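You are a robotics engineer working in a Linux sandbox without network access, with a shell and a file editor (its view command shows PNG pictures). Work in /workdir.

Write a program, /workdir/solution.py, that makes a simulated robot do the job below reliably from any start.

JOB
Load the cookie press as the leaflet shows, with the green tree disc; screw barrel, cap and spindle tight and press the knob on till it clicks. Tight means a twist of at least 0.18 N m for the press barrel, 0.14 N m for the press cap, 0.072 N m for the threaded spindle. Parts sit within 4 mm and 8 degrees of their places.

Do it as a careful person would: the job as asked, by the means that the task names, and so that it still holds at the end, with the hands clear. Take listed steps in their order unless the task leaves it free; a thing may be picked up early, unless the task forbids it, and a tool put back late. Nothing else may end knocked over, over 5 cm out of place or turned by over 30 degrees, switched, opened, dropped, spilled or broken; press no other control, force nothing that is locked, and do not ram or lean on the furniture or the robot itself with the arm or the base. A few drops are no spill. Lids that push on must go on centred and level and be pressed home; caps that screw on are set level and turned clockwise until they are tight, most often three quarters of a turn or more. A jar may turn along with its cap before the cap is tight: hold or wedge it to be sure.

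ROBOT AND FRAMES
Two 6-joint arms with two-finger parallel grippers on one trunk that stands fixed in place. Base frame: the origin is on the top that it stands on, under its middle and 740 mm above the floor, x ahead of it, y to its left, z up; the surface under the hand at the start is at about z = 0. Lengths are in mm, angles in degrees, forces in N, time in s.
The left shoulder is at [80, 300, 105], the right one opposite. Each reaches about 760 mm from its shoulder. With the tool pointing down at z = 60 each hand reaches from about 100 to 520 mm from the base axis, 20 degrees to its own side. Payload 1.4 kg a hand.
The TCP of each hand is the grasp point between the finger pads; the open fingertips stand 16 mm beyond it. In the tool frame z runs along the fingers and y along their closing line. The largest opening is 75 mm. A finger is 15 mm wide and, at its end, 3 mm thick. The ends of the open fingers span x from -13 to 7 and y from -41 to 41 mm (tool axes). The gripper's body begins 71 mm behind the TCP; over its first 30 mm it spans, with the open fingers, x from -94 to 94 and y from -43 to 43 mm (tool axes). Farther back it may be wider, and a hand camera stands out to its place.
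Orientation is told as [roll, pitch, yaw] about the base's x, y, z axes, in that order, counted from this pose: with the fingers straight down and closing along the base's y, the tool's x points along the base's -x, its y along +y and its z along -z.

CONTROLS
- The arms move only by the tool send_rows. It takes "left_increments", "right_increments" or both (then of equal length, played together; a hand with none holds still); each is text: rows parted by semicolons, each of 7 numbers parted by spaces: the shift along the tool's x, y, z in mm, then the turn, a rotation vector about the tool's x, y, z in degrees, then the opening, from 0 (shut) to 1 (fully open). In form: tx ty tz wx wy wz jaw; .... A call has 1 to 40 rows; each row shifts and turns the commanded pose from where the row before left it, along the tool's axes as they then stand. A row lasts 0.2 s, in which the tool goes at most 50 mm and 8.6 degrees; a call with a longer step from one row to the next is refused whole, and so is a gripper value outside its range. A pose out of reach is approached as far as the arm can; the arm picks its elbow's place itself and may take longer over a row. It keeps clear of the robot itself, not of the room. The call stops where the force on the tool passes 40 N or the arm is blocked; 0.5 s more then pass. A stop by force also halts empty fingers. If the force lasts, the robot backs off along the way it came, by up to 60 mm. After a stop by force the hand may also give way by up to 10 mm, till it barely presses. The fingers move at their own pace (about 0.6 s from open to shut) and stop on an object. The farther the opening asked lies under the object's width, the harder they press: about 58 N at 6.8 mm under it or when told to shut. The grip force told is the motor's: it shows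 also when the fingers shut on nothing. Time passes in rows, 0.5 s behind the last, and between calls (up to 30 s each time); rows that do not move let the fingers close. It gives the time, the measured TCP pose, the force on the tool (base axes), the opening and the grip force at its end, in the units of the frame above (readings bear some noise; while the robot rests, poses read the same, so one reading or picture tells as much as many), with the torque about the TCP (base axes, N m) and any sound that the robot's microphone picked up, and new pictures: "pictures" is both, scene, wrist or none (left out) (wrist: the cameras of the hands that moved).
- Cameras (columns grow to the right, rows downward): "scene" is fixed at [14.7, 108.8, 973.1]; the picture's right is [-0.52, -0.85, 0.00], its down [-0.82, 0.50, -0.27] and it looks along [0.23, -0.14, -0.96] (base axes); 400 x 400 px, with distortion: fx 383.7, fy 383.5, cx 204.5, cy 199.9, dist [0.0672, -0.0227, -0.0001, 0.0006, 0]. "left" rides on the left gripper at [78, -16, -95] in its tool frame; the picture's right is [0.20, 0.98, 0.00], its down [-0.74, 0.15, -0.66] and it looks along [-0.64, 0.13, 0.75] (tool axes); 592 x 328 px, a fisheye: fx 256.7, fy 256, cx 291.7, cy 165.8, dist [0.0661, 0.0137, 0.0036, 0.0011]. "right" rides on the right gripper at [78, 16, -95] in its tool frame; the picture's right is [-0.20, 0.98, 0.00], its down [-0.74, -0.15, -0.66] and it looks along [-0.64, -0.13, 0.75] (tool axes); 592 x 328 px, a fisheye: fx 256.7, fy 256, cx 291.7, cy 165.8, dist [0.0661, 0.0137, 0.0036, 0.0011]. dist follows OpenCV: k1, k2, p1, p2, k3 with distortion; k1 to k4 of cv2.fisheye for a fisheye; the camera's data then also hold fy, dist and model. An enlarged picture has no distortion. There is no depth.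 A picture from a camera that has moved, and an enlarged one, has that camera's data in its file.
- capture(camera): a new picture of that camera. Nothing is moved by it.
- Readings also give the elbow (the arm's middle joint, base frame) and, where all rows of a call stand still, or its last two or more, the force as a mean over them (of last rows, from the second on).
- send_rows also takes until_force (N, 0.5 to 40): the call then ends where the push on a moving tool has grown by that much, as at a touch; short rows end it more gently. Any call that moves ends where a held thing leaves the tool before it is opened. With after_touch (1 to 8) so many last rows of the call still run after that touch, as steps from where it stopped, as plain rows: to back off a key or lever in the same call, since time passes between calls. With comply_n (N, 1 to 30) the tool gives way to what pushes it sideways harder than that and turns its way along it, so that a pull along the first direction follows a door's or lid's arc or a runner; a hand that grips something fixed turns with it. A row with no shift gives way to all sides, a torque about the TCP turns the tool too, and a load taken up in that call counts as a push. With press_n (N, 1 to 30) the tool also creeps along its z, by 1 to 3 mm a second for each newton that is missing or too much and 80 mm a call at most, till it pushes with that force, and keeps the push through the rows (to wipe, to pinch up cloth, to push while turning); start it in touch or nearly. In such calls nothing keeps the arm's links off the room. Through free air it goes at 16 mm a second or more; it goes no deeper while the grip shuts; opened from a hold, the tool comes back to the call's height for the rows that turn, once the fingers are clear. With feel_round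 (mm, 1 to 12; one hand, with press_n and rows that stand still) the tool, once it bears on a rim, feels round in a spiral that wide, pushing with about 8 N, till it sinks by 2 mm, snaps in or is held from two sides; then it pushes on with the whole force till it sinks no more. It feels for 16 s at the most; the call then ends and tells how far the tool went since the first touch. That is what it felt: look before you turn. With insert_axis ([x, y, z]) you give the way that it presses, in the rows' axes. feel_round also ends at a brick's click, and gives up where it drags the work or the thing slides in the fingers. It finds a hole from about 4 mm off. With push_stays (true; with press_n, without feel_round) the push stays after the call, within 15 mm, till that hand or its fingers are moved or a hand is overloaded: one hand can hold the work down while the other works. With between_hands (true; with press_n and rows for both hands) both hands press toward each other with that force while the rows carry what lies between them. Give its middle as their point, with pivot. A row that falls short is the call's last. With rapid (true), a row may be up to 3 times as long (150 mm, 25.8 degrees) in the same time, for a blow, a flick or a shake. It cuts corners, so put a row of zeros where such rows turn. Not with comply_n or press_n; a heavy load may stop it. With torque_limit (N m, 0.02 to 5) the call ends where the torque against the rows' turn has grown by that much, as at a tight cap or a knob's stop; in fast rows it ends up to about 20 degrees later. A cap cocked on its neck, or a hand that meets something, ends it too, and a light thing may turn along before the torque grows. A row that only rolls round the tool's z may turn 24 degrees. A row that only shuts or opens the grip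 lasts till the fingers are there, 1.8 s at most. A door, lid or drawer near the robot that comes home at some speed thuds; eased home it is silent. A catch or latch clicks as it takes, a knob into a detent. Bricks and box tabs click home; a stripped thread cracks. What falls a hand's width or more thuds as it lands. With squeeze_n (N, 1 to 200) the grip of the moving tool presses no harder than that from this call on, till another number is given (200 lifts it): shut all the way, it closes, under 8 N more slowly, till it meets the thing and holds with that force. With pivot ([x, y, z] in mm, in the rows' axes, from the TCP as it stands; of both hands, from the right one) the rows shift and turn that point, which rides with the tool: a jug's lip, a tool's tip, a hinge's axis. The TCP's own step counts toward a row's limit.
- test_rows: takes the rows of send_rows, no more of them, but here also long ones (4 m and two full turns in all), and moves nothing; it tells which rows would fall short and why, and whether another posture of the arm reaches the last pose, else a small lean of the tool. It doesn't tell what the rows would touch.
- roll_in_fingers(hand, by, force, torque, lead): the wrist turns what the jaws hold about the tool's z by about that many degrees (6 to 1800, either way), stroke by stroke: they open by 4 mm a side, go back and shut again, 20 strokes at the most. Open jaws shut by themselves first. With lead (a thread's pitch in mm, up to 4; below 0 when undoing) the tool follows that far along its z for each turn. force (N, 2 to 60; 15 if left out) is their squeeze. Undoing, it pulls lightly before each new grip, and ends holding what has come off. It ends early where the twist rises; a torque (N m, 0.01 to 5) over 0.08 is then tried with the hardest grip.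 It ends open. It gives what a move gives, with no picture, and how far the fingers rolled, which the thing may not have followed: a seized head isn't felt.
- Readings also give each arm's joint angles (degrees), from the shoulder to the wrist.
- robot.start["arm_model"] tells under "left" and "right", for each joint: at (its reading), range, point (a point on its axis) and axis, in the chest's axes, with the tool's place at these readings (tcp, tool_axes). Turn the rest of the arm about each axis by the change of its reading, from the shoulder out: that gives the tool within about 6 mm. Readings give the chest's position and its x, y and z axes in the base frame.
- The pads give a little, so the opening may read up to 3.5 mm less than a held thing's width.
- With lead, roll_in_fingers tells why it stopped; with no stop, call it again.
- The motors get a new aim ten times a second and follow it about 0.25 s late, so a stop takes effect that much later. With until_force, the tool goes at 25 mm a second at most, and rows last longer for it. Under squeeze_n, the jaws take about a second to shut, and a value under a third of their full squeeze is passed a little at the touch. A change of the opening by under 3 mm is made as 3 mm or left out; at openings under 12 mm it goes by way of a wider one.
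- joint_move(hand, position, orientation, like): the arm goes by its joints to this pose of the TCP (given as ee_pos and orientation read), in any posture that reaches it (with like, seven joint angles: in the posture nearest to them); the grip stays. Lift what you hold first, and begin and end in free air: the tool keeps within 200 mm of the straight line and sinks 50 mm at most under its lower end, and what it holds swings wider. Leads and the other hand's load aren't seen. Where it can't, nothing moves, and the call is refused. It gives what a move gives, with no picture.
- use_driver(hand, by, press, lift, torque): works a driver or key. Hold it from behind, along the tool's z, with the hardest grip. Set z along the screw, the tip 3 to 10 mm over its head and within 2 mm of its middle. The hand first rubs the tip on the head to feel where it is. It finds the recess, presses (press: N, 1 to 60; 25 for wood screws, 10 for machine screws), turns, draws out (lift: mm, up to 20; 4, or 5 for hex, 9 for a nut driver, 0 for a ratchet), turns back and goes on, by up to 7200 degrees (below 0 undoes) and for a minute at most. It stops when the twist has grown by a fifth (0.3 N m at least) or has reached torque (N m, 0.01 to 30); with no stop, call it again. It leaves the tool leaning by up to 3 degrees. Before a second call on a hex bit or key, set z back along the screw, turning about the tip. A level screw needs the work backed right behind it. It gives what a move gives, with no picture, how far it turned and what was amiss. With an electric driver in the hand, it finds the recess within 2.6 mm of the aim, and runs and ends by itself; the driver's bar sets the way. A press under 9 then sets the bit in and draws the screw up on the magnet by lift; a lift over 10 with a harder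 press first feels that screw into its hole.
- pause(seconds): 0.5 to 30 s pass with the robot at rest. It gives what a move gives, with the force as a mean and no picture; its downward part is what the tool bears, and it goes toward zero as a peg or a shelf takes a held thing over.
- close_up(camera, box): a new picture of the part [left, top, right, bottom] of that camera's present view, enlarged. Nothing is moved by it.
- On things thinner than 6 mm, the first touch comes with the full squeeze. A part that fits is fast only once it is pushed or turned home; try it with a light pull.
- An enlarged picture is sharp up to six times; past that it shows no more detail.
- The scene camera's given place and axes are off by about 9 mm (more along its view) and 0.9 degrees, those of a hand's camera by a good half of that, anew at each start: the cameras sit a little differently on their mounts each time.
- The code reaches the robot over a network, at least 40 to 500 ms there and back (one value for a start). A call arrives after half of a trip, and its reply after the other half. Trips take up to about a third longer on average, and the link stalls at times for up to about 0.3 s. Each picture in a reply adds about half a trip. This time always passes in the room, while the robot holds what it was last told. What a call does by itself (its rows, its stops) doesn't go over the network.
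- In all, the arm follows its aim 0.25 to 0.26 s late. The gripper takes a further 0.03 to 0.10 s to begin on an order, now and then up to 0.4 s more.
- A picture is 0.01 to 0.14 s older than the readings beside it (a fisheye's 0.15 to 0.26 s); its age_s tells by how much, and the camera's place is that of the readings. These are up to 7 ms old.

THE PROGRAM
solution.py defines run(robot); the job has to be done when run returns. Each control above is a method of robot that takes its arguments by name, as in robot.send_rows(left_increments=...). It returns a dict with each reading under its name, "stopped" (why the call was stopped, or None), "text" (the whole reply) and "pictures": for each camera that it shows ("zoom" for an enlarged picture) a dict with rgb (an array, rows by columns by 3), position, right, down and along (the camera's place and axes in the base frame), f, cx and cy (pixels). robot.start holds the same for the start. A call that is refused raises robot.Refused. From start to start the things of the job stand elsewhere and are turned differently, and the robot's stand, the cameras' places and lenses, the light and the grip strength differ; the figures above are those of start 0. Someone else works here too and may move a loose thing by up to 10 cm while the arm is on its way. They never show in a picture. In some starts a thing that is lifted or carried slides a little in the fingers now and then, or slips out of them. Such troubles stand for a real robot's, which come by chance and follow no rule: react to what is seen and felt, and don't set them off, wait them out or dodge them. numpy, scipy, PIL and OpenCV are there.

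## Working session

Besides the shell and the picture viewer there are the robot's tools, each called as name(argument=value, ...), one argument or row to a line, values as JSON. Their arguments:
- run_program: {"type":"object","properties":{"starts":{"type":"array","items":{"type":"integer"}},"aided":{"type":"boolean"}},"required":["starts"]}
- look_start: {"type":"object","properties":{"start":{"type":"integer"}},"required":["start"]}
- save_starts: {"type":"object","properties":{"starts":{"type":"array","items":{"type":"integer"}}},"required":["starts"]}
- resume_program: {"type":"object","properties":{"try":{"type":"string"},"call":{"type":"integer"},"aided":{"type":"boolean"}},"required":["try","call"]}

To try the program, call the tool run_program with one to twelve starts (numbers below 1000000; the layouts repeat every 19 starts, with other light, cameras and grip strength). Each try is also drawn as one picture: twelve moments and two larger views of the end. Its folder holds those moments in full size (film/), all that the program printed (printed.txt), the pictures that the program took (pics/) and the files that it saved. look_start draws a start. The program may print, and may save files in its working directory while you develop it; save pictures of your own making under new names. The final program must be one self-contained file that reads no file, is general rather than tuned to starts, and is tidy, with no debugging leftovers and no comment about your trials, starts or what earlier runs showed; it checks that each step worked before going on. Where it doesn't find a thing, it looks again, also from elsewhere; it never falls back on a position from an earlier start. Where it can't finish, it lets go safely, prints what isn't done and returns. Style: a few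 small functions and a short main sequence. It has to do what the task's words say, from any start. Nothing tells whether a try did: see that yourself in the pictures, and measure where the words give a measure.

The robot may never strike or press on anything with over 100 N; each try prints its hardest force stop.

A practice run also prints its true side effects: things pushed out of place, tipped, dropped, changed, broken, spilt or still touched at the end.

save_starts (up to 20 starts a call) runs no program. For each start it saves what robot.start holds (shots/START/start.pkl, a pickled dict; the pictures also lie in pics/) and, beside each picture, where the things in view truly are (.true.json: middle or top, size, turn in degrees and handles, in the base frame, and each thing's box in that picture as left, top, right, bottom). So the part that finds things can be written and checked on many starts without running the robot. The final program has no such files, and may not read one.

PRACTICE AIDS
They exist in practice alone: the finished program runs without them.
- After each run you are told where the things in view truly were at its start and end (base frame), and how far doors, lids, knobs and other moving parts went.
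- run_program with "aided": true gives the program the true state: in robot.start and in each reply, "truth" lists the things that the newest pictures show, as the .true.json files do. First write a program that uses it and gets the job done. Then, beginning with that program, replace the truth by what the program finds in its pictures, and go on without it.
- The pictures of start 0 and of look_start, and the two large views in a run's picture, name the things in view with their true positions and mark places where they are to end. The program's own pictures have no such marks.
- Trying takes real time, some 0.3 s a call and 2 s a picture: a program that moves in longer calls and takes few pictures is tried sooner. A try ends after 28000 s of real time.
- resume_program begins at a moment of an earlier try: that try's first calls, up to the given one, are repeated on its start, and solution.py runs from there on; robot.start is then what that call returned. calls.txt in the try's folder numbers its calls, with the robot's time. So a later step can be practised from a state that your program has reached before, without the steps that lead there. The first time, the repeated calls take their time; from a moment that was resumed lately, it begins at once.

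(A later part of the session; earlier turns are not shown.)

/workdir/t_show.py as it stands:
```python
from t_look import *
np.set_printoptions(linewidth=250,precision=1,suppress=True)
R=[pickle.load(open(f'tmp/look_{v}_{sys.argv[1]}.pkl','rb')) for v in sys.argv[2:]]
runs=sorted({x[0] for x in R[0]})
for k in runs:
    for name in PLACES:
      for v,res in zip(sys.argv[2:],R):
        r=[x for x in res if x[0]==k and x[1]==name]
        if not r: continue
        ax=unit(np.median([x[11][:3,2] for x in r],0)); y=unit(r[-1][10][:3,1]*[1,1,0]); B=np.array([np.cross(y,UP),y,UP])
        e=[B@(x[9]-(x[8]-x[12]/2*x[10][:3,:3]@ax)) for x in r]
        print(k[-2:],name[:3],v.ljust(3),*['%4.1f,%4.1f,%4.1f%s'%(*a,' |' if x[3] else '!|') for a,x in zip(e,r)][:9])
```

```bash
cd /workdir; sleep 200; tail -6 tmp/look1.txt; python t_show.py disc,barrel,dough,piston,cap,knob old v1z | grep " bar \| cap " | cut -c1-170
```

```text
disc 41 fail 0 lat mean 0.68 p90 1.14 max 1.38 scatter 0.40 z -0.17 sd 0.32 scatter 0.24 worst 66f049:0.9 75f049:0.9 69f046:0.8 68f053:0.7 76f131:0.7 76f100:0.7
barrel 113 fail 3 lat mean 1.85 p90 2.48 max 9.82 scatter 2.05 z -0.66 sd 1.17 scatter 1.10 worst 75f214:7.6 75f201:7.5 75f220:7.1 75f208:7.0 75f117:5.8 75f099:5.6
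dough 52 fail 8 lat mean 2.49 p90 3.67 max 22.91 scatter 3.22 z -0.89 sd 1.78 scatter 1.17 worst 79f195:21.3 79f220:4.1 79f214:3.4 79f208:3.1 69f178:2.8 79f232:2.5
piston 34 fail 0 lat mean 1.17 p90 1.99 max 3.78 scatter 0.62 z -1.08 sd 0.61 scatter 0.34 worst 79f286:1.4 69f222:1.4 71f328:1.3 71f325:0.9 76f485:0.9 79f283:0.8
cap 45 fail 0 lat mean 2.34 p90 4.37 max 6.86 scatter 1.31 z -2.45 sd 2.48 scatter 2.31 worst 71f431:5.4 71f436:3.3 69f260:2.9 71f434:2.5 71f442:2.1 71f397:2.1
knob 37 fail 1 lat mean 1.05 p90 1.58 max 4.20 scatter 0.97 z -0.03 sd 0.37 scatter 0.30 worst 76f863:5.1 76f885:1.3 70f661:1.1 76f882:0.7 79f662:0.7 69f586:0.7Traceback (most recent call last):
  File "/workdir/t_show.py", line 3, in <module>
    R=[pickle.load(open(f'tmp/look_{v}_{sys.argv[1]}.pkl','rb')) for v in sys.argv[2:]]
                   ~~~~^^^^^^^^^^^^^^^^^^^^^^^^^^^^^^^^^^^^^^^^
FileNotFoundError: [Errno 2] No such file or directory: 'tmp/look_old_disc,barrel,dough,piston,cap,knob.pkl'
```

```bash
cd /workdir; ps aux | grep -v grep | grep python | head; cat tmp/look1.txt; wc -l src/*.py; cat variants.py
```

```text
disc 41 fail 0 lat mean 0.68 p90 1.14 max 1.38 scatter 0.40 z -0.17 sd 0.32 scatter 0.24 worst 66f049:0.9 75f049:0.9 69f046:0.8 68f053:0.7 76f131:0.7 76f100:0.7
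barrel 113 fail 3 lat mean 1.85 p90 2.48 max 9.82 scatter 2.05 z -0.66 sd 1.17 scatter 1.10 worst 75f214:7.6 75f201:7.5 75f220:7.1 75f208:7.0 75f117:5.8 75f099:5.6
dough 52 fail 8 lat mean 2.49 p90 3.67 max 22.91 scatter 3.22 z -0.89 sd 1.78 scatter 1.17 worst 79f195:21.3 79f220:4.1 79f214:3.4 79f208:3.1 69f178:2.8 79f232:2.5
piston 34 fail 0 lat mean 1.17 p90 1.99 max 3.78 scatter 0.62 z -1.08 sd 0.61 scatter 0.34 worst 79f286:1.4 69f222:1.4 71f328:1.3 71f325:0.9 76f485:0.9 79f283:0.8
cap 45 fail 0 lat mean 2.34 p90 4.37 max 6.86 scatter 1.31 z -2.45 sd 2.48 scatter 2.31 worst 71f431:5.4 71f436:3.3 69f260:2.9 71f434:2.5 71f442:2.1 71f397:2.1
knob 37 fail 1 lat mean 1.05 p90 1.58 max 4.20 scatter 0.97 z -0.03 sd 0.37 scatter 0.30 worst 76f863:5.1 76f885:1.3 70f661:1.1 76f882:0.7 79f662:0.7 69f586:0.7
  148 src/a_geom.py
  215 src/a_parts.py
   82 src/b_cam.py
   93 src/c_calib.py
  232 src/d_arm.py
   94 src/e_fit.py
  177 src/f_find.py
   86 src/m_survey.py
  142 src/n_look.py
  335 src/p_hands.py
  106 src/q_screw.py
   67 src/z_main.py
 1777 total
from harness import *
def old(w): return Watcher.look(w)

def register(self,view,parts,pivot,shift,tilt):
    start=[p.frame for p in parts]
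    seen=sight(parts,[view],shift,tilt,pivot,[self.part,*self.table.press])
    move=start[0]@np.linalg.inv(parts[0].frame); self.drift=move@self.drift
    for p,f in zip(parts,start): p.frame=f
    view.place(self.drift); return seen,move
def v1(self,slack=0.4,far=2.5):
    table, part, ring = self.table, self.part, self.table.press[0]
    own=self.holder.zoom()
    steady=find_press(table,[own],self.rim,part); held=measure_load(self.holder,[own])
    if steady and held and not self.arm.parked:
        spot=ring.at(self.rim)
        self.drift = pose(spot - carry(np.linalg.inv(self.drift), spot))
        side=self.arm.zoom(); side.place(self.drift)
        if register(self,side,table.shell(part),standing(spot,unit(side.eye-spot)),3,self.rim/300)[0]:
            for k in range(2):
                if k: measure_load(self.holder,[own,side])
                spot=ring.at(self.rim)
                _,move=register(self,side,[part],standing(part.at(0),unit(own.eye-spot)),(slack,slack,far/(1+k)),0)
                table.stack(carry(move,spot),self.rim)
    return held,steady
top=SECTIONS['spindle'][3:]
if sys.argv[1].endswith('c'): SECTIONS['spindle']=[(0,0),(3.7,0),(4.7,1.9),(4.7,82)]+top
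if sys.argv[1].endswith('z'): SECTIONS['spindle']=[(0,0)]+[(4+k%2,2*k) for k in range(41)]+[(4,82)]+top
v1c=v1z=v1
```

```bash
cd /workdir; cat src/a_geom.py src/a_parts.py src/b_cam.py src/c_calib.py
```

```text
"""Loads a cookie press with two arms, as its leaflet shows.

The hand cameras first calibrate the arms and survey the table. Every part is round, so its
place is found by fitting its turned outline to the edges in a picture. Lengths are in mm,
angles in degrees, poses are 4 x 4 matrices in the base frame.
"""
import itertools
from collections import namedtuple
from functools import cached_property

import cv2
import numpy as np
from scipy import ndimage
from scipy.spatial.distance import cdist
from scipy.spatial.transform import Rotation

X, Y, UP = np.eye(3)
HANGING = np.diag([-1.0, 1.0, -1.0])    # the tool's axes with the fingers straight down
YAWS = np.arange(-180, 180, 6.0)


class Trouble(Exception):
    """A step did not work."""


class Missing(Trouble):
    """A thing is not where it was last seen."""

    def __init__(self, name):
        super().__init__(f"the {name} is not where it should be")
        self.name = name


# ---------------------------------------------------------------- geometry

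def norm(v):
    return np.linalg.norm(v, axis=-1)


def unit(v):
    return v / (norm(v)[..., None] + 1e-12)


def turn(vector):
    matrix = Rotation.from_rotvec(np.reshape(vector, (-1, 3)), degrees=True).as_matrix()
    return matrix.reshape(np.shape(vector) + (3,))


def turn_of(matrix):
    return Rotation.from_matrix(matrix.reshape(-1, 3, 3)).as_rotvec(degrees=True).reshape(matrix.shape[:-1])


def angle(a, b):
    return np.degrees(np.arctan2(norm(np.cross(a, b)), np.sum(a * b, -1)))


def pose(point=(0, 0, 0), axes=np.eye(3)):
    point = np.asarray(point, float)
    out = np.zeros(np.broadcast_shapes(point.shape[:-1], axes.shape[:-2]) + (4, 4))
    out[..., :3, :3], out[..., :3, 3], out[..., 3, 3] = axes, point, 1
    return out


def carry(frame, points):
    """Points given in a frame, told in the frame that it stands in."""
    return points @ np.swapaxes(frame[..., :3, :3], -1, -2) + (
        frame[:3, 3] if frame.ndim == 2 else frame[..., None, :3, 3])


def swing(point, vector):
    """The motion that turns by a rotation vector about a point."""
    axes = turn(vector)
    return pose(point - axes @ point, axes)


def lifted(frame, by):
    return pose(np.multiply.outer(by, UP)) @ frame


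def backed(tool, by):
    return tool @ pose(-by * UP)


def spun(frame, yaws):
    return frame @ pose(axes=turn(np.multiply.outer(yaws, UP)))


def across(axis):
    """Two directions square to an axis and to each other."""
    u = unit(np.cross(Y if abs(axis[1]) < 0.9 else UP, axis))
    return u, np.cross(axis, u)


def grid(*ranges):
    """All combinations of values, as one array for each range."""
    return np.reshape(np.meshgrid(*ranges), (len(ranges), -1))


def facing(yaw, pitch=0.0, lean=0.0):
    """Tool axes: the fingers point down, then out by pitch and aside by lean, toward yaw."""
    outer = np.multiply.outer
    return turn(outer(yaw, UP)) @ turn(outer(lean, X)) @ turn(outer(pitch, -Y)) @ HANGING


class Linkage:
    """An arm's kinematics, for many postures at once."""
    JOINTS = [0, 1, 3, 4, 5, 6]

    def __init__(self, model, chest):
        self.home, self.limits, points, axes = (
            np.array(model[key])[self.JOINTS] for key in ("at", "range", "point", "axis"))
        self.points, self.axes = points + chest, unit(axes)
        self.tool = pose(np.add(model["tcp"], chest), turn(turn_of(np.array(model["tool_axes"]).T)))

    def forward(self, q):
        """The tool's pose, and a point on each joint's axis with its direction."""
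        frame, points, axes = np.eye(4), [], []
        for j in range(6):
            frame = frame @ swing(self.points[j], (q[..., j, None] - self.home[j]) * self.axes[j])
            axes.append(frame[..., :3, :3] @ self.axes[j])
            points.append(frame[..., :3, :3] @ self.points[j] + frame[..., :3, 3])
        return frame @ self.tool, np.stack(points, -2), np.stack(axes, -2)

    def inverse(self, goal):
        """Joint angles for tool poses, and how many degrees they keep from the joints' ends."""
        q = np.zeros(goal.shape[:-2] + (6,)) + self.home
        wrist = goal[..., :3, :] @ np.linalg.solve(self.tool, np.append(self.points[5], 1))
        out = wrist - self.points[0]
        heading = np.degrees(np.arctan2(out[..., 1], out[..., 0]))
        q[..., 0] = heading * self.axes[0, 2]
        side = turn(heading[..., None] * UP) @ Y
        roll = np.arctan2(np.sum(goal[..., :3, 0] * side, -1), np.sum(goal[..., :3, 1] * side, -1))
        q[..., 5] = -np.degrees(roll) * self.axes[5, 2]
        for _ in range(25):
            tool, points, axes = self.forward(q)
            twist = turn_of(goal[..., :3, :3] @ np.swapaxes(tool[..., :3, :3], -1, -2))
            miss = np.concatenate([goal[..., :3, 3] - tool[..., :3, 3], 3 * twist], -1)
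            if norm(miss).max() < 0.01:
                break
            lever = np.radians(np.cross(axes, tool[..., None, :3, 3] - points))
            slope = np.concatenate([lever, 3 * axes], -1)
            step = np.linalg.solve(slope @ np.swapaxes(slope, -1, -2) + 0.02 * np.eye(6),
                                   slope @ miss[..., None])[..., 0]
            q = q + step * 20 / np.maximum(20, norm(step))[..., None]
        room = np.minimum(q - self.limits[:, 0], self.limits[:, 1] - q).min(-1)
        return q, np.where(norm(miss) < 0.5, room, -90.0)


# ---------------------------------------------------------------- parts

# Half sections as (radius, height) corners, counterclockwise.
SECTIONS = {
    "ring": [(20.4, 0), (27.6, 0), (27.6, 22), (25.3, 22), (24, 20.8), (24, 10), (18.7, 10)],
    "disc": [(0, 0), (23.4, 0), (23.4, 2.4), (0, 2.4)],
    "barrel": [(21, 0), (22.6, 0), (23.4, 1.5), (22.6, 9), (22.6, 96), (23.4, 103.5), (22.6, 105), (21.8, 105),
               (21, 104.2)],
    "dough": [(0, 0), (17.3, 0), (19.3, 2), (19.3, 77), (17.3, 79), (0, 79)],
    "piston": [(0, 0), (18.9, 0), (20.35, 1.5), (20.35, 13), (9.5, 13), (9.5, 23), (6.7, 23), (5.7, 22),
               (5.7, 8), (0, 8)],
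    "cap": [(24, 0), (27.7, 0), (27.7, 14), (25.6, 16), (11, 17), (11, 26), (6.6, 26), (5.4, 24.9),
            (5.4, 12), (24, 12)],
    "spindle": [(0, 0), (4.7, 0), (4.7, 82), (10.9, 82), (10.9, 96), (4, 96), (4, 107), (2.8, 108), (0, 108)],
    "knob": [(0, 0), (19, 0), (22, 3), (22, 15), (16, 21), (0, 21)],
}


# The heights of each part's foot in the finished press and where it rests when it is put in, the
# height of the rim that it has to pass, the gap over that rim at which it is lined up, how far aside
# and above it may seem to be once it is past the rim, and how far off the vertical it is best seen.
Place = namedtuple("Place", "seat rest rim hover aside above slant")
PLACES = {
    "disc": Place(10, 10, 22, 6, 4, 3, 20),
    "barrel": Place(12.4, 17.4, 22, 5, 4, 3, 50),
    "dough": Place(12.4, 12.4, 117, 6, 8, 7, 20),
    "piston": Place(91.4, 91.4, 117, 7, 6, 6, 25),
    "cap": Place(106, 110.5, 117, 12, 3, 3, 50),
    "spindle": Place(112, 128, 132, 4, 2.4, 2.2, 55),
    "knob": Place(207.5, 209.5, 220, 6, 2.5, 4, 55),
}
INNER = ("disc", "dough", "piston")


class Part:
    """A turned body. Its frame stands at the middle of its foot, with z along its axis."""
    GRAIN, BORDER = 0.25, 4

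    def __init__(self, name, section=None, frame=None):
        self.name, self.frame = name, frame
        self.level = 0.0            # the height of its foot in the press
        self.confirmed = False      # whether it was missed, and then surveyed in the same place
        self.twists = []            # what the wrist has read while screwing it
        self.turned = 0.0           # how far it has been screwed
        self.dent = np.zeros(3)     # along which of its directions a grip squashes it, and by what share
        self.section = np.array(SECTIONS[name.split()[-1]] if section is None else section, float)
        self.radius, self.height = self.section.max(0)
        self.limit = np.array([self.radius, self.height + self.BORDER]) + self.BORDER
        solid = np.zeros((self.limit / self.GRAIN).astype(int)[::-1] + 2, np.uint8)
        cv2.fillPoly(solid, [np.rint((self.section + [0, self.BORDER]) / self.GRAIN).astype(np.int32)], 1)
        self.field = (ndimage.distance_transform_edt(1 - solid) - ndimage.distance_transform_edt(solid)) * self.GRAIN

    @property
    def axis(self):
        return self.frame[:3, 2]

    def at(self, height):
        return self.frame[:3, 3] + height * self.axis

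    @property
    def middle(self):
        return self.at(self.height / 2)

    @property
    def centre(self):
        return self.frame @ pose(self.height / 2 * UP)

    @property
    def end_for_end(self):
        return pose(self.height * UP, turn(180 * X))

    def reverse(self):
        self.frame = self.frame @ self.end_for_end

    def circle(self, radius, height):
        """Points round the axis, for one radius or many."""
        return carry(self.frame, np.multiply.outer(radius, turn(YAWS[:, None] * UP) @ X) + height * UP)

    def gap(self, points):
        """How far points lie outside of the body."""
        offset = points - self.frame[:3, 3]
        height = offset @ self.axis
        radius = np.sqrt(np.abs(np.einsum("...i,...i", offset, offset) - height ** 2))
        r, h = np.minimum(radius, self.limit[0]), np.clip(height + self.BORDER, 0, self.limit[1])
        near = self.field[(h / self.GRAIN + 0.5).astype(int), (r / self.GRAIN + 0.5).astype(int)]
        return near + np.hypot(radius - r, height + self.BORDER - h)

    def girth(self, height):
        radii = np.arange(0, 40, self.GRAIN)
        return 2 * np.max(radii * (self.gap(carry(self.frame, np.outer(radii, X) + height * UP)) <= 0))

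    def edges(self, eye, spacing):
        """Points on the creases and on the outline as seen from the eye, with the edges' directions."""
        eye = carry(np.linalg.inv(self.frame), eye)
        points, directions = [], []
        for (r, h), (r2, h2) in zip(self.section, np.roll(self.section, -1, 0)):
            around = np.linspace(0, 2 * np.pi, int(2 * np.pi * r / spacing), endpoint=False)
            out = np.c_[np.cos(around), np.sin(around), 0 * around]
            points.append(r * out + h * UP)
            directions.append(np.cross(UP, out))
            if h == h2 or r + r2 == 0:
                continue
            grazing = (r + (eye[2] - h) * (r2 - r) / (h2 - h)) / norm(eye[:2])
            share = np.linspace(0, 1, int(abs(h2 - h) / spacing) + 2)[1:-1, None]
            for side in (-1, 1) if abs(grazing) < 1 else ():
                around = np.arctan2(eye[1], eye[0]) + side * np.arccos(grazing)
                out = np.array([np.cos(around), np.sin(around), 0])
                along = (r2 - r) * out + (h2 - h) * UP
                points.append(r * out + h * UP + share * along)
                directions.append(unit(along) + 0 * share)
        return carry(self.frame, np.concatenate(points)), np.concatenate(directions) @ self.frame[:3, :3].T

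    def hides(self, points, eye):
        """Which points the body hides from the eye."""
        toward, walked = unit(eye - points), np.full(len(points), 0.5)
        hidden = np.zeros(len(points), bool)
        for _ in range(40):
            gap = self.gap(points + walked[:, None] * toward)
            hidden |= gap < -0.4
            walked = np.minimum(walked + np.maximum(0.6 * gap, 0.2 + 0.15 * walked.clip(0, 8)), norm(eye - points))
        return hidden


def standing(point, axis=UP):
    """A frame at a point, with z along an axis."""
    return pose(point, np.column_stack([*across(axis), axis]))


def outline(parts):
    return np.concatenate([part.edges(part.middle + [300, 200, 100], 6)[0] for part in parts])


# ---------------------------------------------------------------- the hand

# A finger's cuts: the tool's z, from x, to x, and the thickness.
FINGER = np.array([(15.5, 0, 7, 3), (0, -13, 7, 6), (-25, -33, 7, 13), (-45, -56, 6, 21), (-59, -84, 5, 26),
                   (-71, -86, 4, 26)])


def finger_corners(width):
    """The corners of both fingers' cuts at an opening, in the tool's frame."""
    return np.array([[[(x, side * (width / 2 + y), z) for x in (back, front) for y in (0, thick)]
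                      for z, back, front, thick in FINGER] for side in (-1, 1)])


def hand_balls(width, side):
    """Balls that cover the hand, as x, y, z and radius in the tool's frame."""
    balls = []
    for z in (14, 9, 3, -4, -12, -22, -33, -45, -57, -66):
        back, front, thick = (np.interp(-z, -FINGER[:, 0], FINGER[:, k]) for k in (1, 2, 3))
        radius = thick / 2
        for x in np.linspace(back + radius, front - radius, int((front - back) / (thick + 4)) + 2):
            balls += [(x, sign * (width / 2 + radius), z, radius) for sign in (-1, 1)]
    balls += [(x, y, -87, 17) for x in (-79, -55, -31, -7) for y in (-36, -12, 12, 36)]
    balls += [(-44, 0, z, 36) for z in (-115, -145)]
    return np.array(balls + [(22, -5 * side, -122, 14), (54, -10 * side, -115, 14), (86, -16 * side, -106, 20)])


# ---------------------------------------------------------------- the table

BOARD, POST, TALLEST = 8, 22, 120       # the heights of the boards, the discs' posts and the loose parts
BOARD_SPAN = 205                        # how far a board may reach from a stand on it


def pillar(name, foot, radius, height):
    return Part(name, [(0, 0), (radius, 0), (radius, height), (0, height)], pose(foot))


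class Table:
    """What stands where."""

    def __init__(self):
        self.parts, self.press, self.leaflet = {}, [], None      # press: the parts put together so far
        self.floor = TALLEST        # what the hands stay above
        self.top = 0.0              # the table's height under the press, as surveyed
        self.failures = 0           # how often the present step has gone wrong
        self.stands = [pillar("post", -999 * UP, 12, POST), pillar("holder", -999 * UP, 14, 36)]
        self.fixtures = [pillar("pole", (0, 0, 0), 25, 500), pillar("pole's foot", (0, 0, 0), 55, 25),
                         pillar("left base", (65, 300, 0), 55, 150), pillar("right base", (65, -300, 0), 55, 150)]

    def seat(self, height):
        return pose(self.press[0].at(0) + np.multiply.outer(height, UP))

    def stack(self, point, height):
        """Stands the press upright, with this height of its axis at a point."""
        for part in self.press:
            part.frame = pose(point + (part.level - height) * UP)

    def shell(self, but):
        """The parts of the press that show from outside, without one."""
        return [part for part in self.press if part.name not in INNER and part is not but]

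    def add(self, part, level):
        part.level, part.frame = level, self.seat(level)
        self.press.append(part)

    def around(self, part):
        return [thing for thing in self.things([part]) if norm(thing.middle - part.middle) < 150]

    def things(self, but=()):
        return [thing for thing in (*self.parts.values(), *self.stands, *self.fixtures) if thing not in but]

    def gap(self, points, but=()):
        """How far points keep from the things on the table."""
        gap = np.full(points.shape[:-1], 70.0)
        if self.leaflet is not None:
            frame, half = self.leaflet
            beyond = np.abs((points - frame[:3, 3]) @ frame[:3, :3]) - half
            gap = np.minimum(gap, norm(np.maximum(beyond, 0)) + np.minimum(beyond.max(-1), 0))
        for thing in self.things(but):
            near = norm(points - thing.middle) < np.hypot(thing.radius, thing.height / 2) + 70
            gap[near] = np.minimum(gap[near], thing.gap(points[near]))
        return gap


# ---------------------------------------------------------------- cameras

def camera_pose(picture):
    return pose(picture["position"], turn(turn_of(np.array([picture[key] for key in ("right", "down", "along")]).T)))


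class View:
    """A hand camera's picture with the posture that it was taken in."""

    def __init__(self, arm, picture):
        self.arm, self.q, self.width, self.rgb = arm, arm.q, arm.width, picture["rgb"]
        self.focus = np.array([picture["f"], picture.get("fy", picture["f"])])
        self.centre = np.array([picture["cx"], picture["cy"]])
        self.fisheye = picture["dist"] if picture.get("model") == "fisheye" else None
        self.grain = self.focus[0] / arm.lens["f"] / 2 if self.fisheye is None else 1.0
        self.other = None       # the other arm, if its hand is in view
        self.place()

    def place(self, drift=np.eye(4)):
        self.__dict__.pop("fingers", None)
        self.tool = drift @ self.arm.links.forward(self.q + self.arm.offsets)[0]
        self.frame = self.tool @ self.arm.mount
        self.eye = self.frame[:3, 3]

    def bend(self, off_axis):
        return np.polyval(np.append(self.fisheye[::-1], 1), off_axis ** 2)

    def project(self, points):
        local = (points - self.eye) @ self.frame[:3, :3]
        side = norm(local[..., :2]) + 1e-9
        off_axis = np.arctan2(side, local[..., 2])
        if self.fisheye is None:
            radius = np.tan(np.minimum(off_axis, 1.5))
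        else:
            radius = off_axis * self.bend(off_axis)
        return self.centre + self.focus * local[..., :2] * (radius / side)[..., None]

    def rays(self, pixels):
        """Directions of sight in the camera's own axes."""
        flat = (pixels - self.centre) / self.focus
        radius = norm(flat)[..., None]
        off_axis = np.arctan(radius)
        if self.fisheye is not None:
            for _ in range(12):
                off_axis = radius / self.bend(off_axis)
        return np.concatenate([unit(flat) * np.sin(off_axis), np.cos(off_axis)], -1)

    def inside(self, pixels, border=2):
        return np.all((pixels > border) & (pixels < np.array(self.rgb.shape[1::-1]) - 1 - border), -1)

    @cached_property
    def fingers(self):
        """The pixels that the fingers cover."""
        mask = np.zeros(self.rgb.shape[:2], np.uint8)
        fingers = list(carry(self.tool, finger_corners(self.width + 1.5)))
        if self.other:
            both = carry(self.other.tool, finger_corners(self.other.width))
            fingers.append(min(both, key=lambda cuts: norm(cuts[0, 0] - self.eye)))
        for cuts in self.project(np.array(fingers)):
            for lower, upper in zip(cuts, cuts[1:]):
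                corners = np.concatenate([lower, upper]).clip(-9000, 9000)
                cv2.fillConvexPoly(mask, cv2.convexHull(corners.astype(np.int32)), 1)
        return ndimage.distance_transform_edt(1 - mask) < 0.012 * self.focus[0] if mask.any() else mask > 0

    def clear(self, pixels):
        """Which pixels lie in the picture and beside the fingers."""
        inside = self.inside(pixels)
        columns, rows = np.moveaxis(np.where(inside[..., None], pixels + 0.5, 0).astype(int), -1, 0)
        return inside & ~self.fingers[rows, columns]

    @cached_property
    def tones(self):
        """Brightness and two hues, on scales that shade and colour cast only shift."""
        red, green, blue = np.moveaxis(np.log(self.rgb + np.float32(12)), -1, 0)
        return np.stack([(red + green + blue) / 3, 1.5 * (red - green), 1.2 * (green - blue)], -1)

    def slopes(self, blur):
        """The tones' steps to the right and downward, at a blur in pixels."""
        smooth = cv2.GaussianBlur(self.tones, (0, 0), blur) * np.float32(2.5 * blur / 8)
        return cv2.Sobel(smooth, -1, 1, 0), cv2.Sobel(smooth, -1, 0, 1)


# ---------------------------------------------------------------- calibration

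FINGERTIPS = np.array([[5.3, -38.6, 15.0], [5.3, 38.6, 15.0]])     # open, in the tool's frame


def matched_rays(views):
    """For pairs of views, the rays to the features that both show."""
    sift, matcher = cv2.SIFT_create(900, contrastThreshold=0.015), cv2.BFMatcher()
    features = []
    for view in views:
        points, looks = sift.detectAndCompute(cv2.cvtColor(view.rgb, cv2.COLOR_RGB2GRAY), None)
        features.append((view.rays(np.array([p.pt for p in points]) - 0.25), looks))
    for i, j in itertools.combinations(range(len(views)), 2):
        pairs = [(m.queryIdx, m.trainIdx) for m, rival in matcher.knnMatch(features[i][1], features[j][1], k=2)
                 if m.distance < 0.72 * rival.distance]
        pairs = np.array(pairs, int).reshape(-1, 2)
        a, b = features[i][0][pairs[:, 0]], features[j][0][pairs[:, 1]]
        moved = angle(a, b) > 1
        if moved.sum() >= 15:
            yield i, j, a[moved], b[moved]


def fingertip_rays(views):
    """Rays to the tips of the open fingers, which stay dark and in place while the hand moves."""
    view, zoom = views[0], 4
    grey = np.percentile([v.rgb[..., 0] for v in views], 75, axis=0).astype(np.float32)
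    grey = cv2.resize(grey, None, fx=zoom, fy=zoom, interpolation=cv2.INTER_CUBIC)
    rays = []
    for tip in FINGERTIPS:
        end, root = view.project(carry(view.tool, np.array([tip, tip - 15 * UP])))
        corner = ((end - 40) * zoom).astype(int)
        patch = grey[corner[1]:corner[1] + 80 * zoom, corner[0]:corner[0] + 80 * zoom]
        dark = patch < (np.percentile(patch, 4) + np.median(patch)) / 2
        labels = ndimage.label(dark)[0]
        finger = labels == np.bincount(labels[-1][labels[-1] > 0], minlength=1).argmax()
        pixels = (np.argwhere(finger)[:, ::-1] + corner + 0.5) / zoom - 0.5
        reach = pixels @ unit(end - root)
        rays.append(view.rays(pixels[reach > reach.max() - 1.2].mean(0)))
    return np.array(rays)


def calibrate(arms, views):
    """Finds each arm's joint offsets and camera mount, such that all views agree.

    The unknowns are six offsets and six mount errors an arm, and each view's play in the joints.
    """
    pairs = list(matched_rays(views))
    if len(pairs) < 2 * len(views):
        raise Trouble("the hand cameras show too little to calibrate the arms by")
    tips = [fingertip_rays([v for v in views if v.arm is arm]) for arm in arms]
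    mounts = [arm.mount for arm in arms]
    spread = np.concatenate([[1.5, 0.7, 1, 2.5, 2.5, 2.5, 5, 5, 5, 0.5, 0.5, 0.5]] * len(arms)
                            + [[0.12, 0.08, 0.1, 0.2, 0.2, 0.2]] * len(views))
    owner = [arms.index(view.arm) for view in views]
    columns = [np.r_[12 * k:12 * k + 12, 12 * len(arms) + 6 * i + np.arange(6)] for i, k in enumerate(owner)]

    def mount(k, x):
        return pose(mounts[k][:3, 3] + x[..., 6:9], turn(x[..., 9:12]) @ mounts[k][:3, :3])

    def nudged(x):
        return x + 1e-3 * np.eye(len(x) + 1, len(x), -1)

    def add(where, misses, tolerance, weight):
        slope = (misses[1:] - misses[0]) / 1e-3
        weighted = slope * weight / (1 + (misses[0] / tolerance) ** 2) ** 2
        np.add.at(curvature, np.ix_(where, where), weighted @ slope.T)
        np.add.at(gradient, where, weighted @ misses[0])

    x = np.zeros(len(spread))
    for tolerance in np.r_[np.geomspace(4, 0.2, 12), 0.2, 0.2]:
        curvature, gradient = np.diag(spread ** -2), x / spread ** 2
        frames = []
        for view, k, where in zip(views, owner, columns):
            y = nudged(x[where])
            frames.append(view.arm.links.forward(view.q + y[:, :6] + y[:, 12:])[0] @ mount(k, y))
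        for i, j, a, b in pairs:
            one, other = frames[i][np.r_[0:19, [0] * 18]], frames[j][np.r_[[0] * 19, 1:19]]
            base = unit(other[:, None, :3, 3] - one[:, None, :3, 3])
            a, b = a @ np.swapaxes(one[:, :3, :3], 1, 2), b @ np.swapaxes(other[:, :3, :3], 1, 2)
            gap = np.sum(np.cross(a, b) * base, -1) / np.hypot(norm(np.cross(a, base)), norm(np.cross(b, base)))
            add(np.r_[columns[i], columns[j]], np.degrees(gap), tolerance, 0.3 / tolerance ** 2)
        for k, seen in enumerate(tips):
            where = np.arange(12 * k, 12 * k + 12)
            expected = unit(carry(np.linalg.inv(mount(k, nudged(x[where]))), FINGERTIPS))
            add(where, np.degrees(expected - seen).reshape(13, -1), 10 * tolerance, 40)
        x -= np.linalg.solve(curvature, gradient)
    for k, arm in enumerate(arms):
        arm.offsets, arm.mount = x[12 * k:12 * k + 6], mount(k, x[12 * k:12 * k + 12])
    for i, view in enumerate(views):
        view.q = view.q + x[columns[i][12:]]
        view.place()
```

```bash
cd /workdir; cat src/d_arm.py src/e_fit.py
```

```text
# ---------------------------------------------------------------- arms

STIFFNESS = np.array([350, 350, 350, 10, 10, 10])           # of the joints, N m a radian
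FRICTION = np.array([0.07, 0.23, 0.19, 0.4, 0.48, 0.52])    # how far a moving joint trails its motor
WOBBLE = np.outer(np.repeat([*np.geomspace(2, 0.5, 12) * (-1) ** np.arange(12), 0], 2), FRICTION)
OPEN, LIMB = 75, 45         # the widest opening, and the radius of an arm


class Arm:
    """One arm. Its poses are true ones: the joint offsets are taken off on the way to the motors."""

    def __init__(self, robot, name, table):
        self.robot, self.name, self.table, self.side = robot, name, table, 1 if name == "left" else -1
        self.links = Linkage(robot.start["arm_model"][name], np.array(robot.start["chest position"]))
        self.offsets, self.lead = np.zeros((2, 6))
        self.opening, self.parked, self.clicked = OPEN, False, False
        self.load = self.hold = None        # the held part and its frame in the tool's
        self.grasp = self.source = None     # the grip's width on it, and its frame where it was taken
        self.fumbles = 0                    # how often putting it in has gone wrong
        self.other = self.shun = None       # the other arm, and balls round where it is or will be
        self.read(robot.start)
        self.order, self.goal, self.lens = self.reading, self.q, robot.start["pictures"][name]
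        self.mount = self.told_mount = np.linalg.inv(self.reading) @ camera_pose(self.lens)

    def read(self, reply):
        def value(key):
            return np.array(reply[f"{self.name}_{key}"])
        axes = Rotation.from_euler("xyz", value("orientation"), degrees=True).as_matrix() @ HANGING
        self.reply, self.width, self.moment = reply, float(value("grip_width")), value("moment")
        self.force = value("mean force" if f"{self.name}_mean force" in reply else "force")
        self.note(pose(value("ee_pos"), axes))

    def note(self, reading):
        self.reading, self.q = reading, self.links.inverse(reading)[0]
        self.tool = self.links.forward(self.q + self.offsets)[0]
        if self.load:
            self.load.frame = self.tool @ self.hold

    @property
    def aim(self):
        """Where the tool is meant to be."""
        return self.links.forward(self.goal + self.offsets)[0]

    @property
    def span(self):
        """The opening that the fingers need room for."""
        return max(self.width, self.opening)

    def joints(self, goals):
        """The motor angles for true poses, and their room to the joints' ends."""
        q, room = self.links.inverse(goals)
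        q = q - self.offsets
        ends = np.minimum(q - self.links.limits[:, 0], self.links.limits[:, 1] - q).min(-1)
        doubt = 4 * np.abs(np.tan(np.radians(q[..., 4] - 90)))      # a wrist turned far aside reads less truly
        return q, np.where(room > -90, ends - np.minimum(doubt, 20), room)

    def rows(self, postures):
        """The rows that lead through motor angles, each with the pose that it orders."""
        for order in self.links.forward(np.clip(postures, *(self.links.limits + [1, -1]).T))[0]:
            pieces = 2
            while pieces > 1:
                step = np.linalg.inv(self.order) @ order
                shift, twist = step[:3, 3], turn_of(step[:3, :3])
                pieces = int(max(norm(shift) / 45, norm(twist) / 8)) + 1
                self.order = self.order @ pose(shift / pieces, turn(twist / pieces))
                values = (*shift / pieces, *twist / pieces, self.opening / OPEN)
                yield " ".join(f"{value:.3f}" for value in values), self.order

    def send(self, postures, **options):
        """Sends motor angles as rows, and sees to it that the arm got there with its load."""
        rows, orders = zip(*self.rows(postures))
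        for first in range(0, len(rows), 40):
            self.read(self.robot.send_rows(**{f"{self.name}_increments": ";".join(rows[first:first + 40])}, **options))
            self.clicked |= "snap" in self.reply["text"] or "click" in self.reply["text"]
            short = np.linalg.inv(self.reading) @ orders[first:first + 40][-1]
            far = norm(short[:3, 3]) > 30 or norm(turn_of(short[:3, :3])) > 15
            fault = self.reply["stopped"] or (far and "out of reach" in self.reply["text"] and "out of reach")
            if fault:
                self.order, self.goal, self.lead = self.reading, self.q, np.zeros(6)
            if self.load and (self.width < max(self.grasp - 8, 4) or "left the tool" in str(fault)):
                self.slip(fault)
            if fault:
                raise Trouble(f"the {self.name} arm was stopped ({fault})")

    def slip(self, stopped):
        """Notes that the load has left the fingers, unless they have caught it by its thin top."""
        part = self.load
        if stopped or self.width < 4 or abs(self.width - part.girth(part.height - 4)) > 3:
            self.load = None
            raise Missing(part.name)
        self.hold, self.grasp = self.hold @ pose(-12 * UP), self.width
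        self.note(self.reading)

    def move(self, postures=(), rest=0, push=0.0, **options):
        """Follows postures, leading each joint by what friction and a downward push take from it."""
        postures = list(postures) or [self.goal]
        postures = np.array(postures + postures[-1:] * rest)
        tool, points, axes = self.links.forward(postures + self.offsets)
        torques = np.cross(axes, tool[:, None, :3, 3] - points) @ -UP * np.reshape(push, (-1, 1)) / 1000
        orders = postures + np.degrees(torques / STIFFNESS)
        for order, posture in zip(orders, postures):
            self.lead = np.where(np.abs(posture - self.goal) > 0.03, FRICTION * np.sign(posture - self.goal), self.lead)
            order += self.lead
            self.goal = posture
        self.send(orders, **options)

    def settle(self, tolerance, tries=2):
        """Closes in on the goal. A dying wobble leaves each joint in the middle of its friction's play."""
        for _ in range(tries):
            miss = self.goal - self.q
            if norm(self.aim[:3, 3] - self.tool[:3, 3]) < tolerance and np.abs(miss).max() < 0.6 * tolerance:
                return
            sag = miss - np.clip(miss, -np.abs(self.lead), np.abs(self.lead))
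            self.order = self.links.forward(self.links.inverse(self.order)[0] - 0.7 * sag)[0]
            self.lead = np.zeros(6)
            self.send(self.goal + WOBBLE)

    def paced(self, path, pace):
        """Postures along path(0..1), no farther apart than pace mm and 6 degrees."""
        tools = self.links.forward(path(np.linspace(0, 1, 13)[:, None]))[0]
        steps = np.linalg.inv(tools[:-1]) @ tools[1:]
        rows = 12 * max(norm(steps[:, :3, 3]).max() / pace, norm(turn_of(steps[:, :3, :3])).max() / 6)
        return path(np.linspace(0, 1, int(rows) + 2)[1:, None])

    def line(self, goal, pace):
        """Postures to a pose, straight in space."""
        start = self.aim
        shift, twist = goal[:3, 3] - start[:3, 3], turn_of(goal[:3, :3] @ start[:3, :3].T)
        return self.paced(
            lambda t: self.joints(pose(start[:3, 3] + t * shift, turn(t * twist) @ start[:3, :3]))[0], pace)

    def gap(self, points, but=()):
        """How far points keep from the things on the table and from the other arm."""
        gap, middles = self.table.gap(points, [self.load, *but]), self.shun[:, :3]
        near = np.all((points > middles.min(0) - 130) & (points < middles.max(0) + 130), -1)
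        gap[near] = np.minimum(gap[near], (cdist(points[near], middles) - self.shun[:, 3]).min(-1))
        return gap

    def limbs(self, q, first=2):
        """The joints from the elbow or another one on, and points between them."""
        joints = self.links.forward(q + self.offsets)[1][..., first:, :]
        inner, outer = joints[..., :-1, :], joints[..., 1:, :]
        return np.concatenate([joints, (2 * inner + outer) / 3, (inner + 2 * outer) / 3], -2)

    def outreach(self, q):
        """How far the wrist keeps ahead of the shoulder's upright axis, over which the arm would flip."""
        _, joints, axes = self.links.forward(q)
        return np.sum((joints[..., 5, :] - joints[..., 0, :]) * np.cross(axes[..., 1, :], UP), -1) - 55

    def bulk(self, q, sink=0):
        """Balls round the arm in a posture, but for its fingers' ends, with room for it to sink."""
        balls, tool = hand_balls(self.span, self.side), self.links.forward(q + self.offsets)[0]
        balls = np.r_[np.c_[carry(tool, balls[:, :3]), balls[:, 3]][balls[:, 3] > 9],
                      np.pad(self.limbs(q, 1), ((0, 0), (0, 1)), constant_values=LIMB)]
        return np.concatenate([balls + [0, 0, -down, 14] for down in np.linspace(0, sink, int(sink / 30 + 1.9))])

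    def clearance(self, q, width, but=(), ground=None):
        """How far the hand, its load and the forearm keep from everything.

        With a ground under them, the fingers' ends and the load count as needing less room.
        """
        balls = hand_balls(width, self.side)
        if self.load:
            along = np.linspace(0, self.load.height, 6)[:, None, None] * UP
            rim = turn(np.arange(0, 360, 45)[:, None] * UP) @ X * self.load.radius
            balls = np.r_[balls, np.pad(carry(self.hold, (along + rim).reshape(-1, 3)), ((0, 0), (0, 1)))]
        middles = carry(self.links.forward(q + self.offsets)[0], balls[:, :3])
        ends = (balls[:, 2] > -30) & (ground is not None)
        floor = np.where(ends, (ground or 0) - 4, self.table.floor)
        gaps = np.minimum(self.gap(middles, but), middles[..., 2] - floor) - balls[:, 3]
        return np.min([np.where(ends, 2 * gaps + 3, gaps).min(-1), self.gap(self.limbs(q)).min(-1) - LIMB,
                       self.outreach(q)], 0)

    def ease(self, tools, width, but=(), ground=None):
        """How well the arm can stand at each pose: the least of its room in the joints and to things."""
        q, room = self.joints(tools)
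        return np.minimum(room, self.clearance(q, width, but, ground)) + 0.03 * np.minimum(room, 60)

    def route(self, goal):
        """Postures that lead to a pose round everything on the table."""
        end, room = self.joints(goal)
        if room < -2:
            raise Trouble(f"the {self.name} arm can't reach there")
        ends = np.array([self.goal, end])
        share = np.linspace(0, 1, 14)[:, None]
        at_ends = self.clearance(ends, self.span)[:, None] - 2
        spread = np.linspace(0, 1, 1500)[:, None] * [25, 25, 25, 30, 25, 25]
        vias = ends.mean(0) + spread * np.random.default_rng(0).normal(size=spread.shape)
        vias = vias[np.all((vias > self.links.limits[:, 0] + 3) & (vias < self.links.limits[:, 1] - 3), -1)]
        for margin, batch in itertools.product((18, 8), np.array_split(vias, [1, *range(10, len(vias), 40)])):
            legs = ends[:, None] + share * (batch[:, None, None] - ends[:, None])
            need = np.minimum(margin, at_ends + (2 * margin - 6) * share.T)
            free = np.all(self.clearance(legs, self.span) > need, axis=(1, 2))
            if free.any():
                stops = [ends[0], batch[free.argmax()], ends[1]]
                return np.concatenate([self.paced(lambda t: a + t * (b - a), 30) for a, b in zip(stops, stops[1:])])
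        raise Trouble(f"the {self.name} arm finds no free way")

    def travel(self, goal):
        self.parked = False
        self.move(self.route(goal), rest=2)
        self.settle(3)

    def glide(self, goal, pace=8):
        self.move(self.line(goal, pace), rest=2)

    def retreat(self):
        """Backs out along the fingers till they have room to open."""
        ways = np.arange(30, 90, 10)
        tools = pose(-np.outer(ways, self.aim[:3, 2])) @ self.aim
        self.glide(tools[np.argmax(np.minimum(self.ease(tools, OPEN), 16) - ways / 20)])
        self.opening = OPEN

    def jaws(self, opening, rest=2, **options):
        self.opening = min(opening, OPEN)
        self.move(rest=rest, **options)

    def view(self, picture):
        self.note(camera_pose(picture) @ np.linalg.inv(self.told_mount))
        return View(self, picture)

    def zoom(self, points, margin=12):
        """An enlarged picture of the part of the view that holds these points."""
        pixels = View(self, self.lens).project(points)
        middle, half = (pixels.max(0) + pixels.min(0)) / 2, np.ptp(pixels, axis=0).max() / 2 + margin
        size = np.array(self.lens["rgb"].shape[1::-1])
        half = min(max(half, 45), size.min() / 2)
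        middle = np.clip(middle, half, size - half)
        box = [int(v) for v in (*(middle - half), *(middle + half))]
        return self.view(self.robot.close_up(camera=self.name, box=box)["pictures"]["zoom"])


# ---------------------------------------------------------------- fitting parts to pictures

BINS = 81       # offsets at which an edge is looked for
# The match of each part where an enlarged picture shows it plainly, and the shares of that which tell
# that it is there at all, and where it is when it is known to be there.
PLAIN = {"ring": 0.35, "disc": 0.48, "barrel": 0.38, "dough": 0.49, "piston": 0.5, "cap": 0.58, "spindle": 0.38,
         "knob": 0.5}
SURELY, FAINTLY = 0.74, 0.54


def evidence(part, view, others, reach):
    """For each edge point that the view shows: how the picture changes across it, within reach mm.

    Returns the edge strengths by offset, the points, and the directions of the offsets.
    """
    points, directions = part.edges(view.eye, 2.0)
    seen = view.clear(view.project(points))
    for body in dict.fromkeys([part, *others]):
        if seen.any():
            seen[seen] = ~body.hides(points[seen], view.eye)
    points, directions = points[seen], directions[seen]
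    dent = part.frame[:3, :3] @ part.dent
    points = points - np.outer((points - part.at(0)) @ dent, unit(dent))
    pixels, normals = view.project(points), unit(np.cross(directions, view.eye - points))
    if not len(points):
        return np.zeros((0, BINS)), points, normals
    square = unit(view.project(points + directions) - pixels) @ [[0, 1], [-1, 0]]
    scale = np.sum((view.project(points + normals) - pixels) * square, -1)
    spots = pixels[:, None] + (square * scale[:, None])[:, None] * np.linspace(-reach, reach, BINS)[:, None]
    blur = max(np.median(np.abs(scale)) * reach / 16, 0.6 * view.grain)
    gx, gy = (cv2.remap(slope, spots.astype(np.float32), None, cv2.INTER_LINEAR) for slope in view.slopes(blur))
    crossing = norm(gx * square[:, None, :1] + gy * square[:, None, 1:])
    running = norm(gy * square[:, None, :1] - gx * square[:, None, 1:])
    strength = np.maximum(crossing - 1.5 * running, 0) * view.clear(spots)
    return np.sqrt(strength / (strength + 0.15)), points, normals


def match(parts, views, others, reach):
    """How well the parts' edges meet those in the views, against what lies within reach mm of them."""
    strength = np.concatenate([evidence(part, view, [*parts, *others], reach)[0] for part in parts for view in views])
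    middle = strength[:, BINS // 2 - 6:BINS // 2 + 7]
    return np.sum(middle.max(1) - np.median(strength, 1)) / (len(strength) + 25 * len(views))


def fit(parts, views, shift, tilt, pivot, others=(), rounds=(1, 0.5, 0.25, 0.12)):
    """Moves parts, as one body, to where their edges best meet those in the views.

    They may lie off by about shift along and tilt about the pivot's axes.
    """
    spread, random = np.r_[shift * np.ones(3), tilt * np.ones(3)] + 1e-3, np.random.default_rng(0)
    size = max(norm(part.middle - pivot[:3, 3]) + max(part.height / 2, part.radius) for part in parts)
    gone = np.zeros(6)
    for share in rounds:
        scatter = spread * share
        reach = max(2.5 * scatter[:3].max() + np.radians(scatter[3:].max()) * size, 1.5)
        found = [evidence(part, view, [*parts, *others], reach) for part in parts for view in views]
        strength, points, normals = map(np.concatenate, zip(*found))
        if len(strength) < 20:
            return
        table = np.pad(strength - np.percentile(strength, 30, axis=1, keepdims=True), ((0, 0), (1, 1)))
        levers = np.radians(np.cross(points - pivot[:3, 3], normals))
        slopes = np.c_[normals @ pivot[:3, :3], levers @ pivot[:3, :3]] * (BINS - 1) / 2 / reach
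        step, cover = np.zeros(6), np.diag(scatter ** 2)
        for _ in range(8):
            steps = random.multivariate_normal(step, cover, 400, method="eigh")
            bins = np.clip(steps @ slopes.T + (BINS + 2) / 2, 0, BINS + 1).astype(int)
            merit = table[np.arange(len(table)), bins].mean(1)
            best = steps[np.argsort(merit - 0.002 * np.sum(((gone + steps) / spread) ** 2, -1))[-30:]]
            step, cover = best.mean(0), np.cov(best.T) + 0.05 * cover
        gone += step
        motion = pivot @ pose(step[:3], turn(step[3:])) @ np.linalg.inv(pivot)
        pivot = motion @ pivot
        for part in parts:
            part.frame = motion @ part.frame


def sight(parts, views, shift, tilt, pivot, others, least=FAINTLY):
    """Fits parts to enlarged pictures, first close by and then farther off. False if these don't show them."""
    start = [part.frame for part in parts]
    best, carried = (least * PLAIN[parts[0].name], start), np.linalg.inv(start[0]) @ pivot
    for scale in (1, 3):
        if scale > 1:
            fit(parts, views, scale * np.array(shift), scale * np.array(tilt), pivot, others, (1, 0.6, 0.35))
        fit(parts, views, shift, tilt, parts[0].frame @ carried, others)
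        gone = np.linalg.solve(pivot, parts[0].frame @ carried)[:3, 3]
        merit = match(parts, views, others, 3) - 0.01 * norm(gone / shift) - 0.005 * (scale - 1)
        best = max(best, (merit, [part.frame for part in parts]), key=lambda option: option[0])
        for part, frame in zip(parts, start):
            part.frame = frame
    for part, frame in zip(parts, best[1]):
        part.frame = frame
    return best[1] is not start
```

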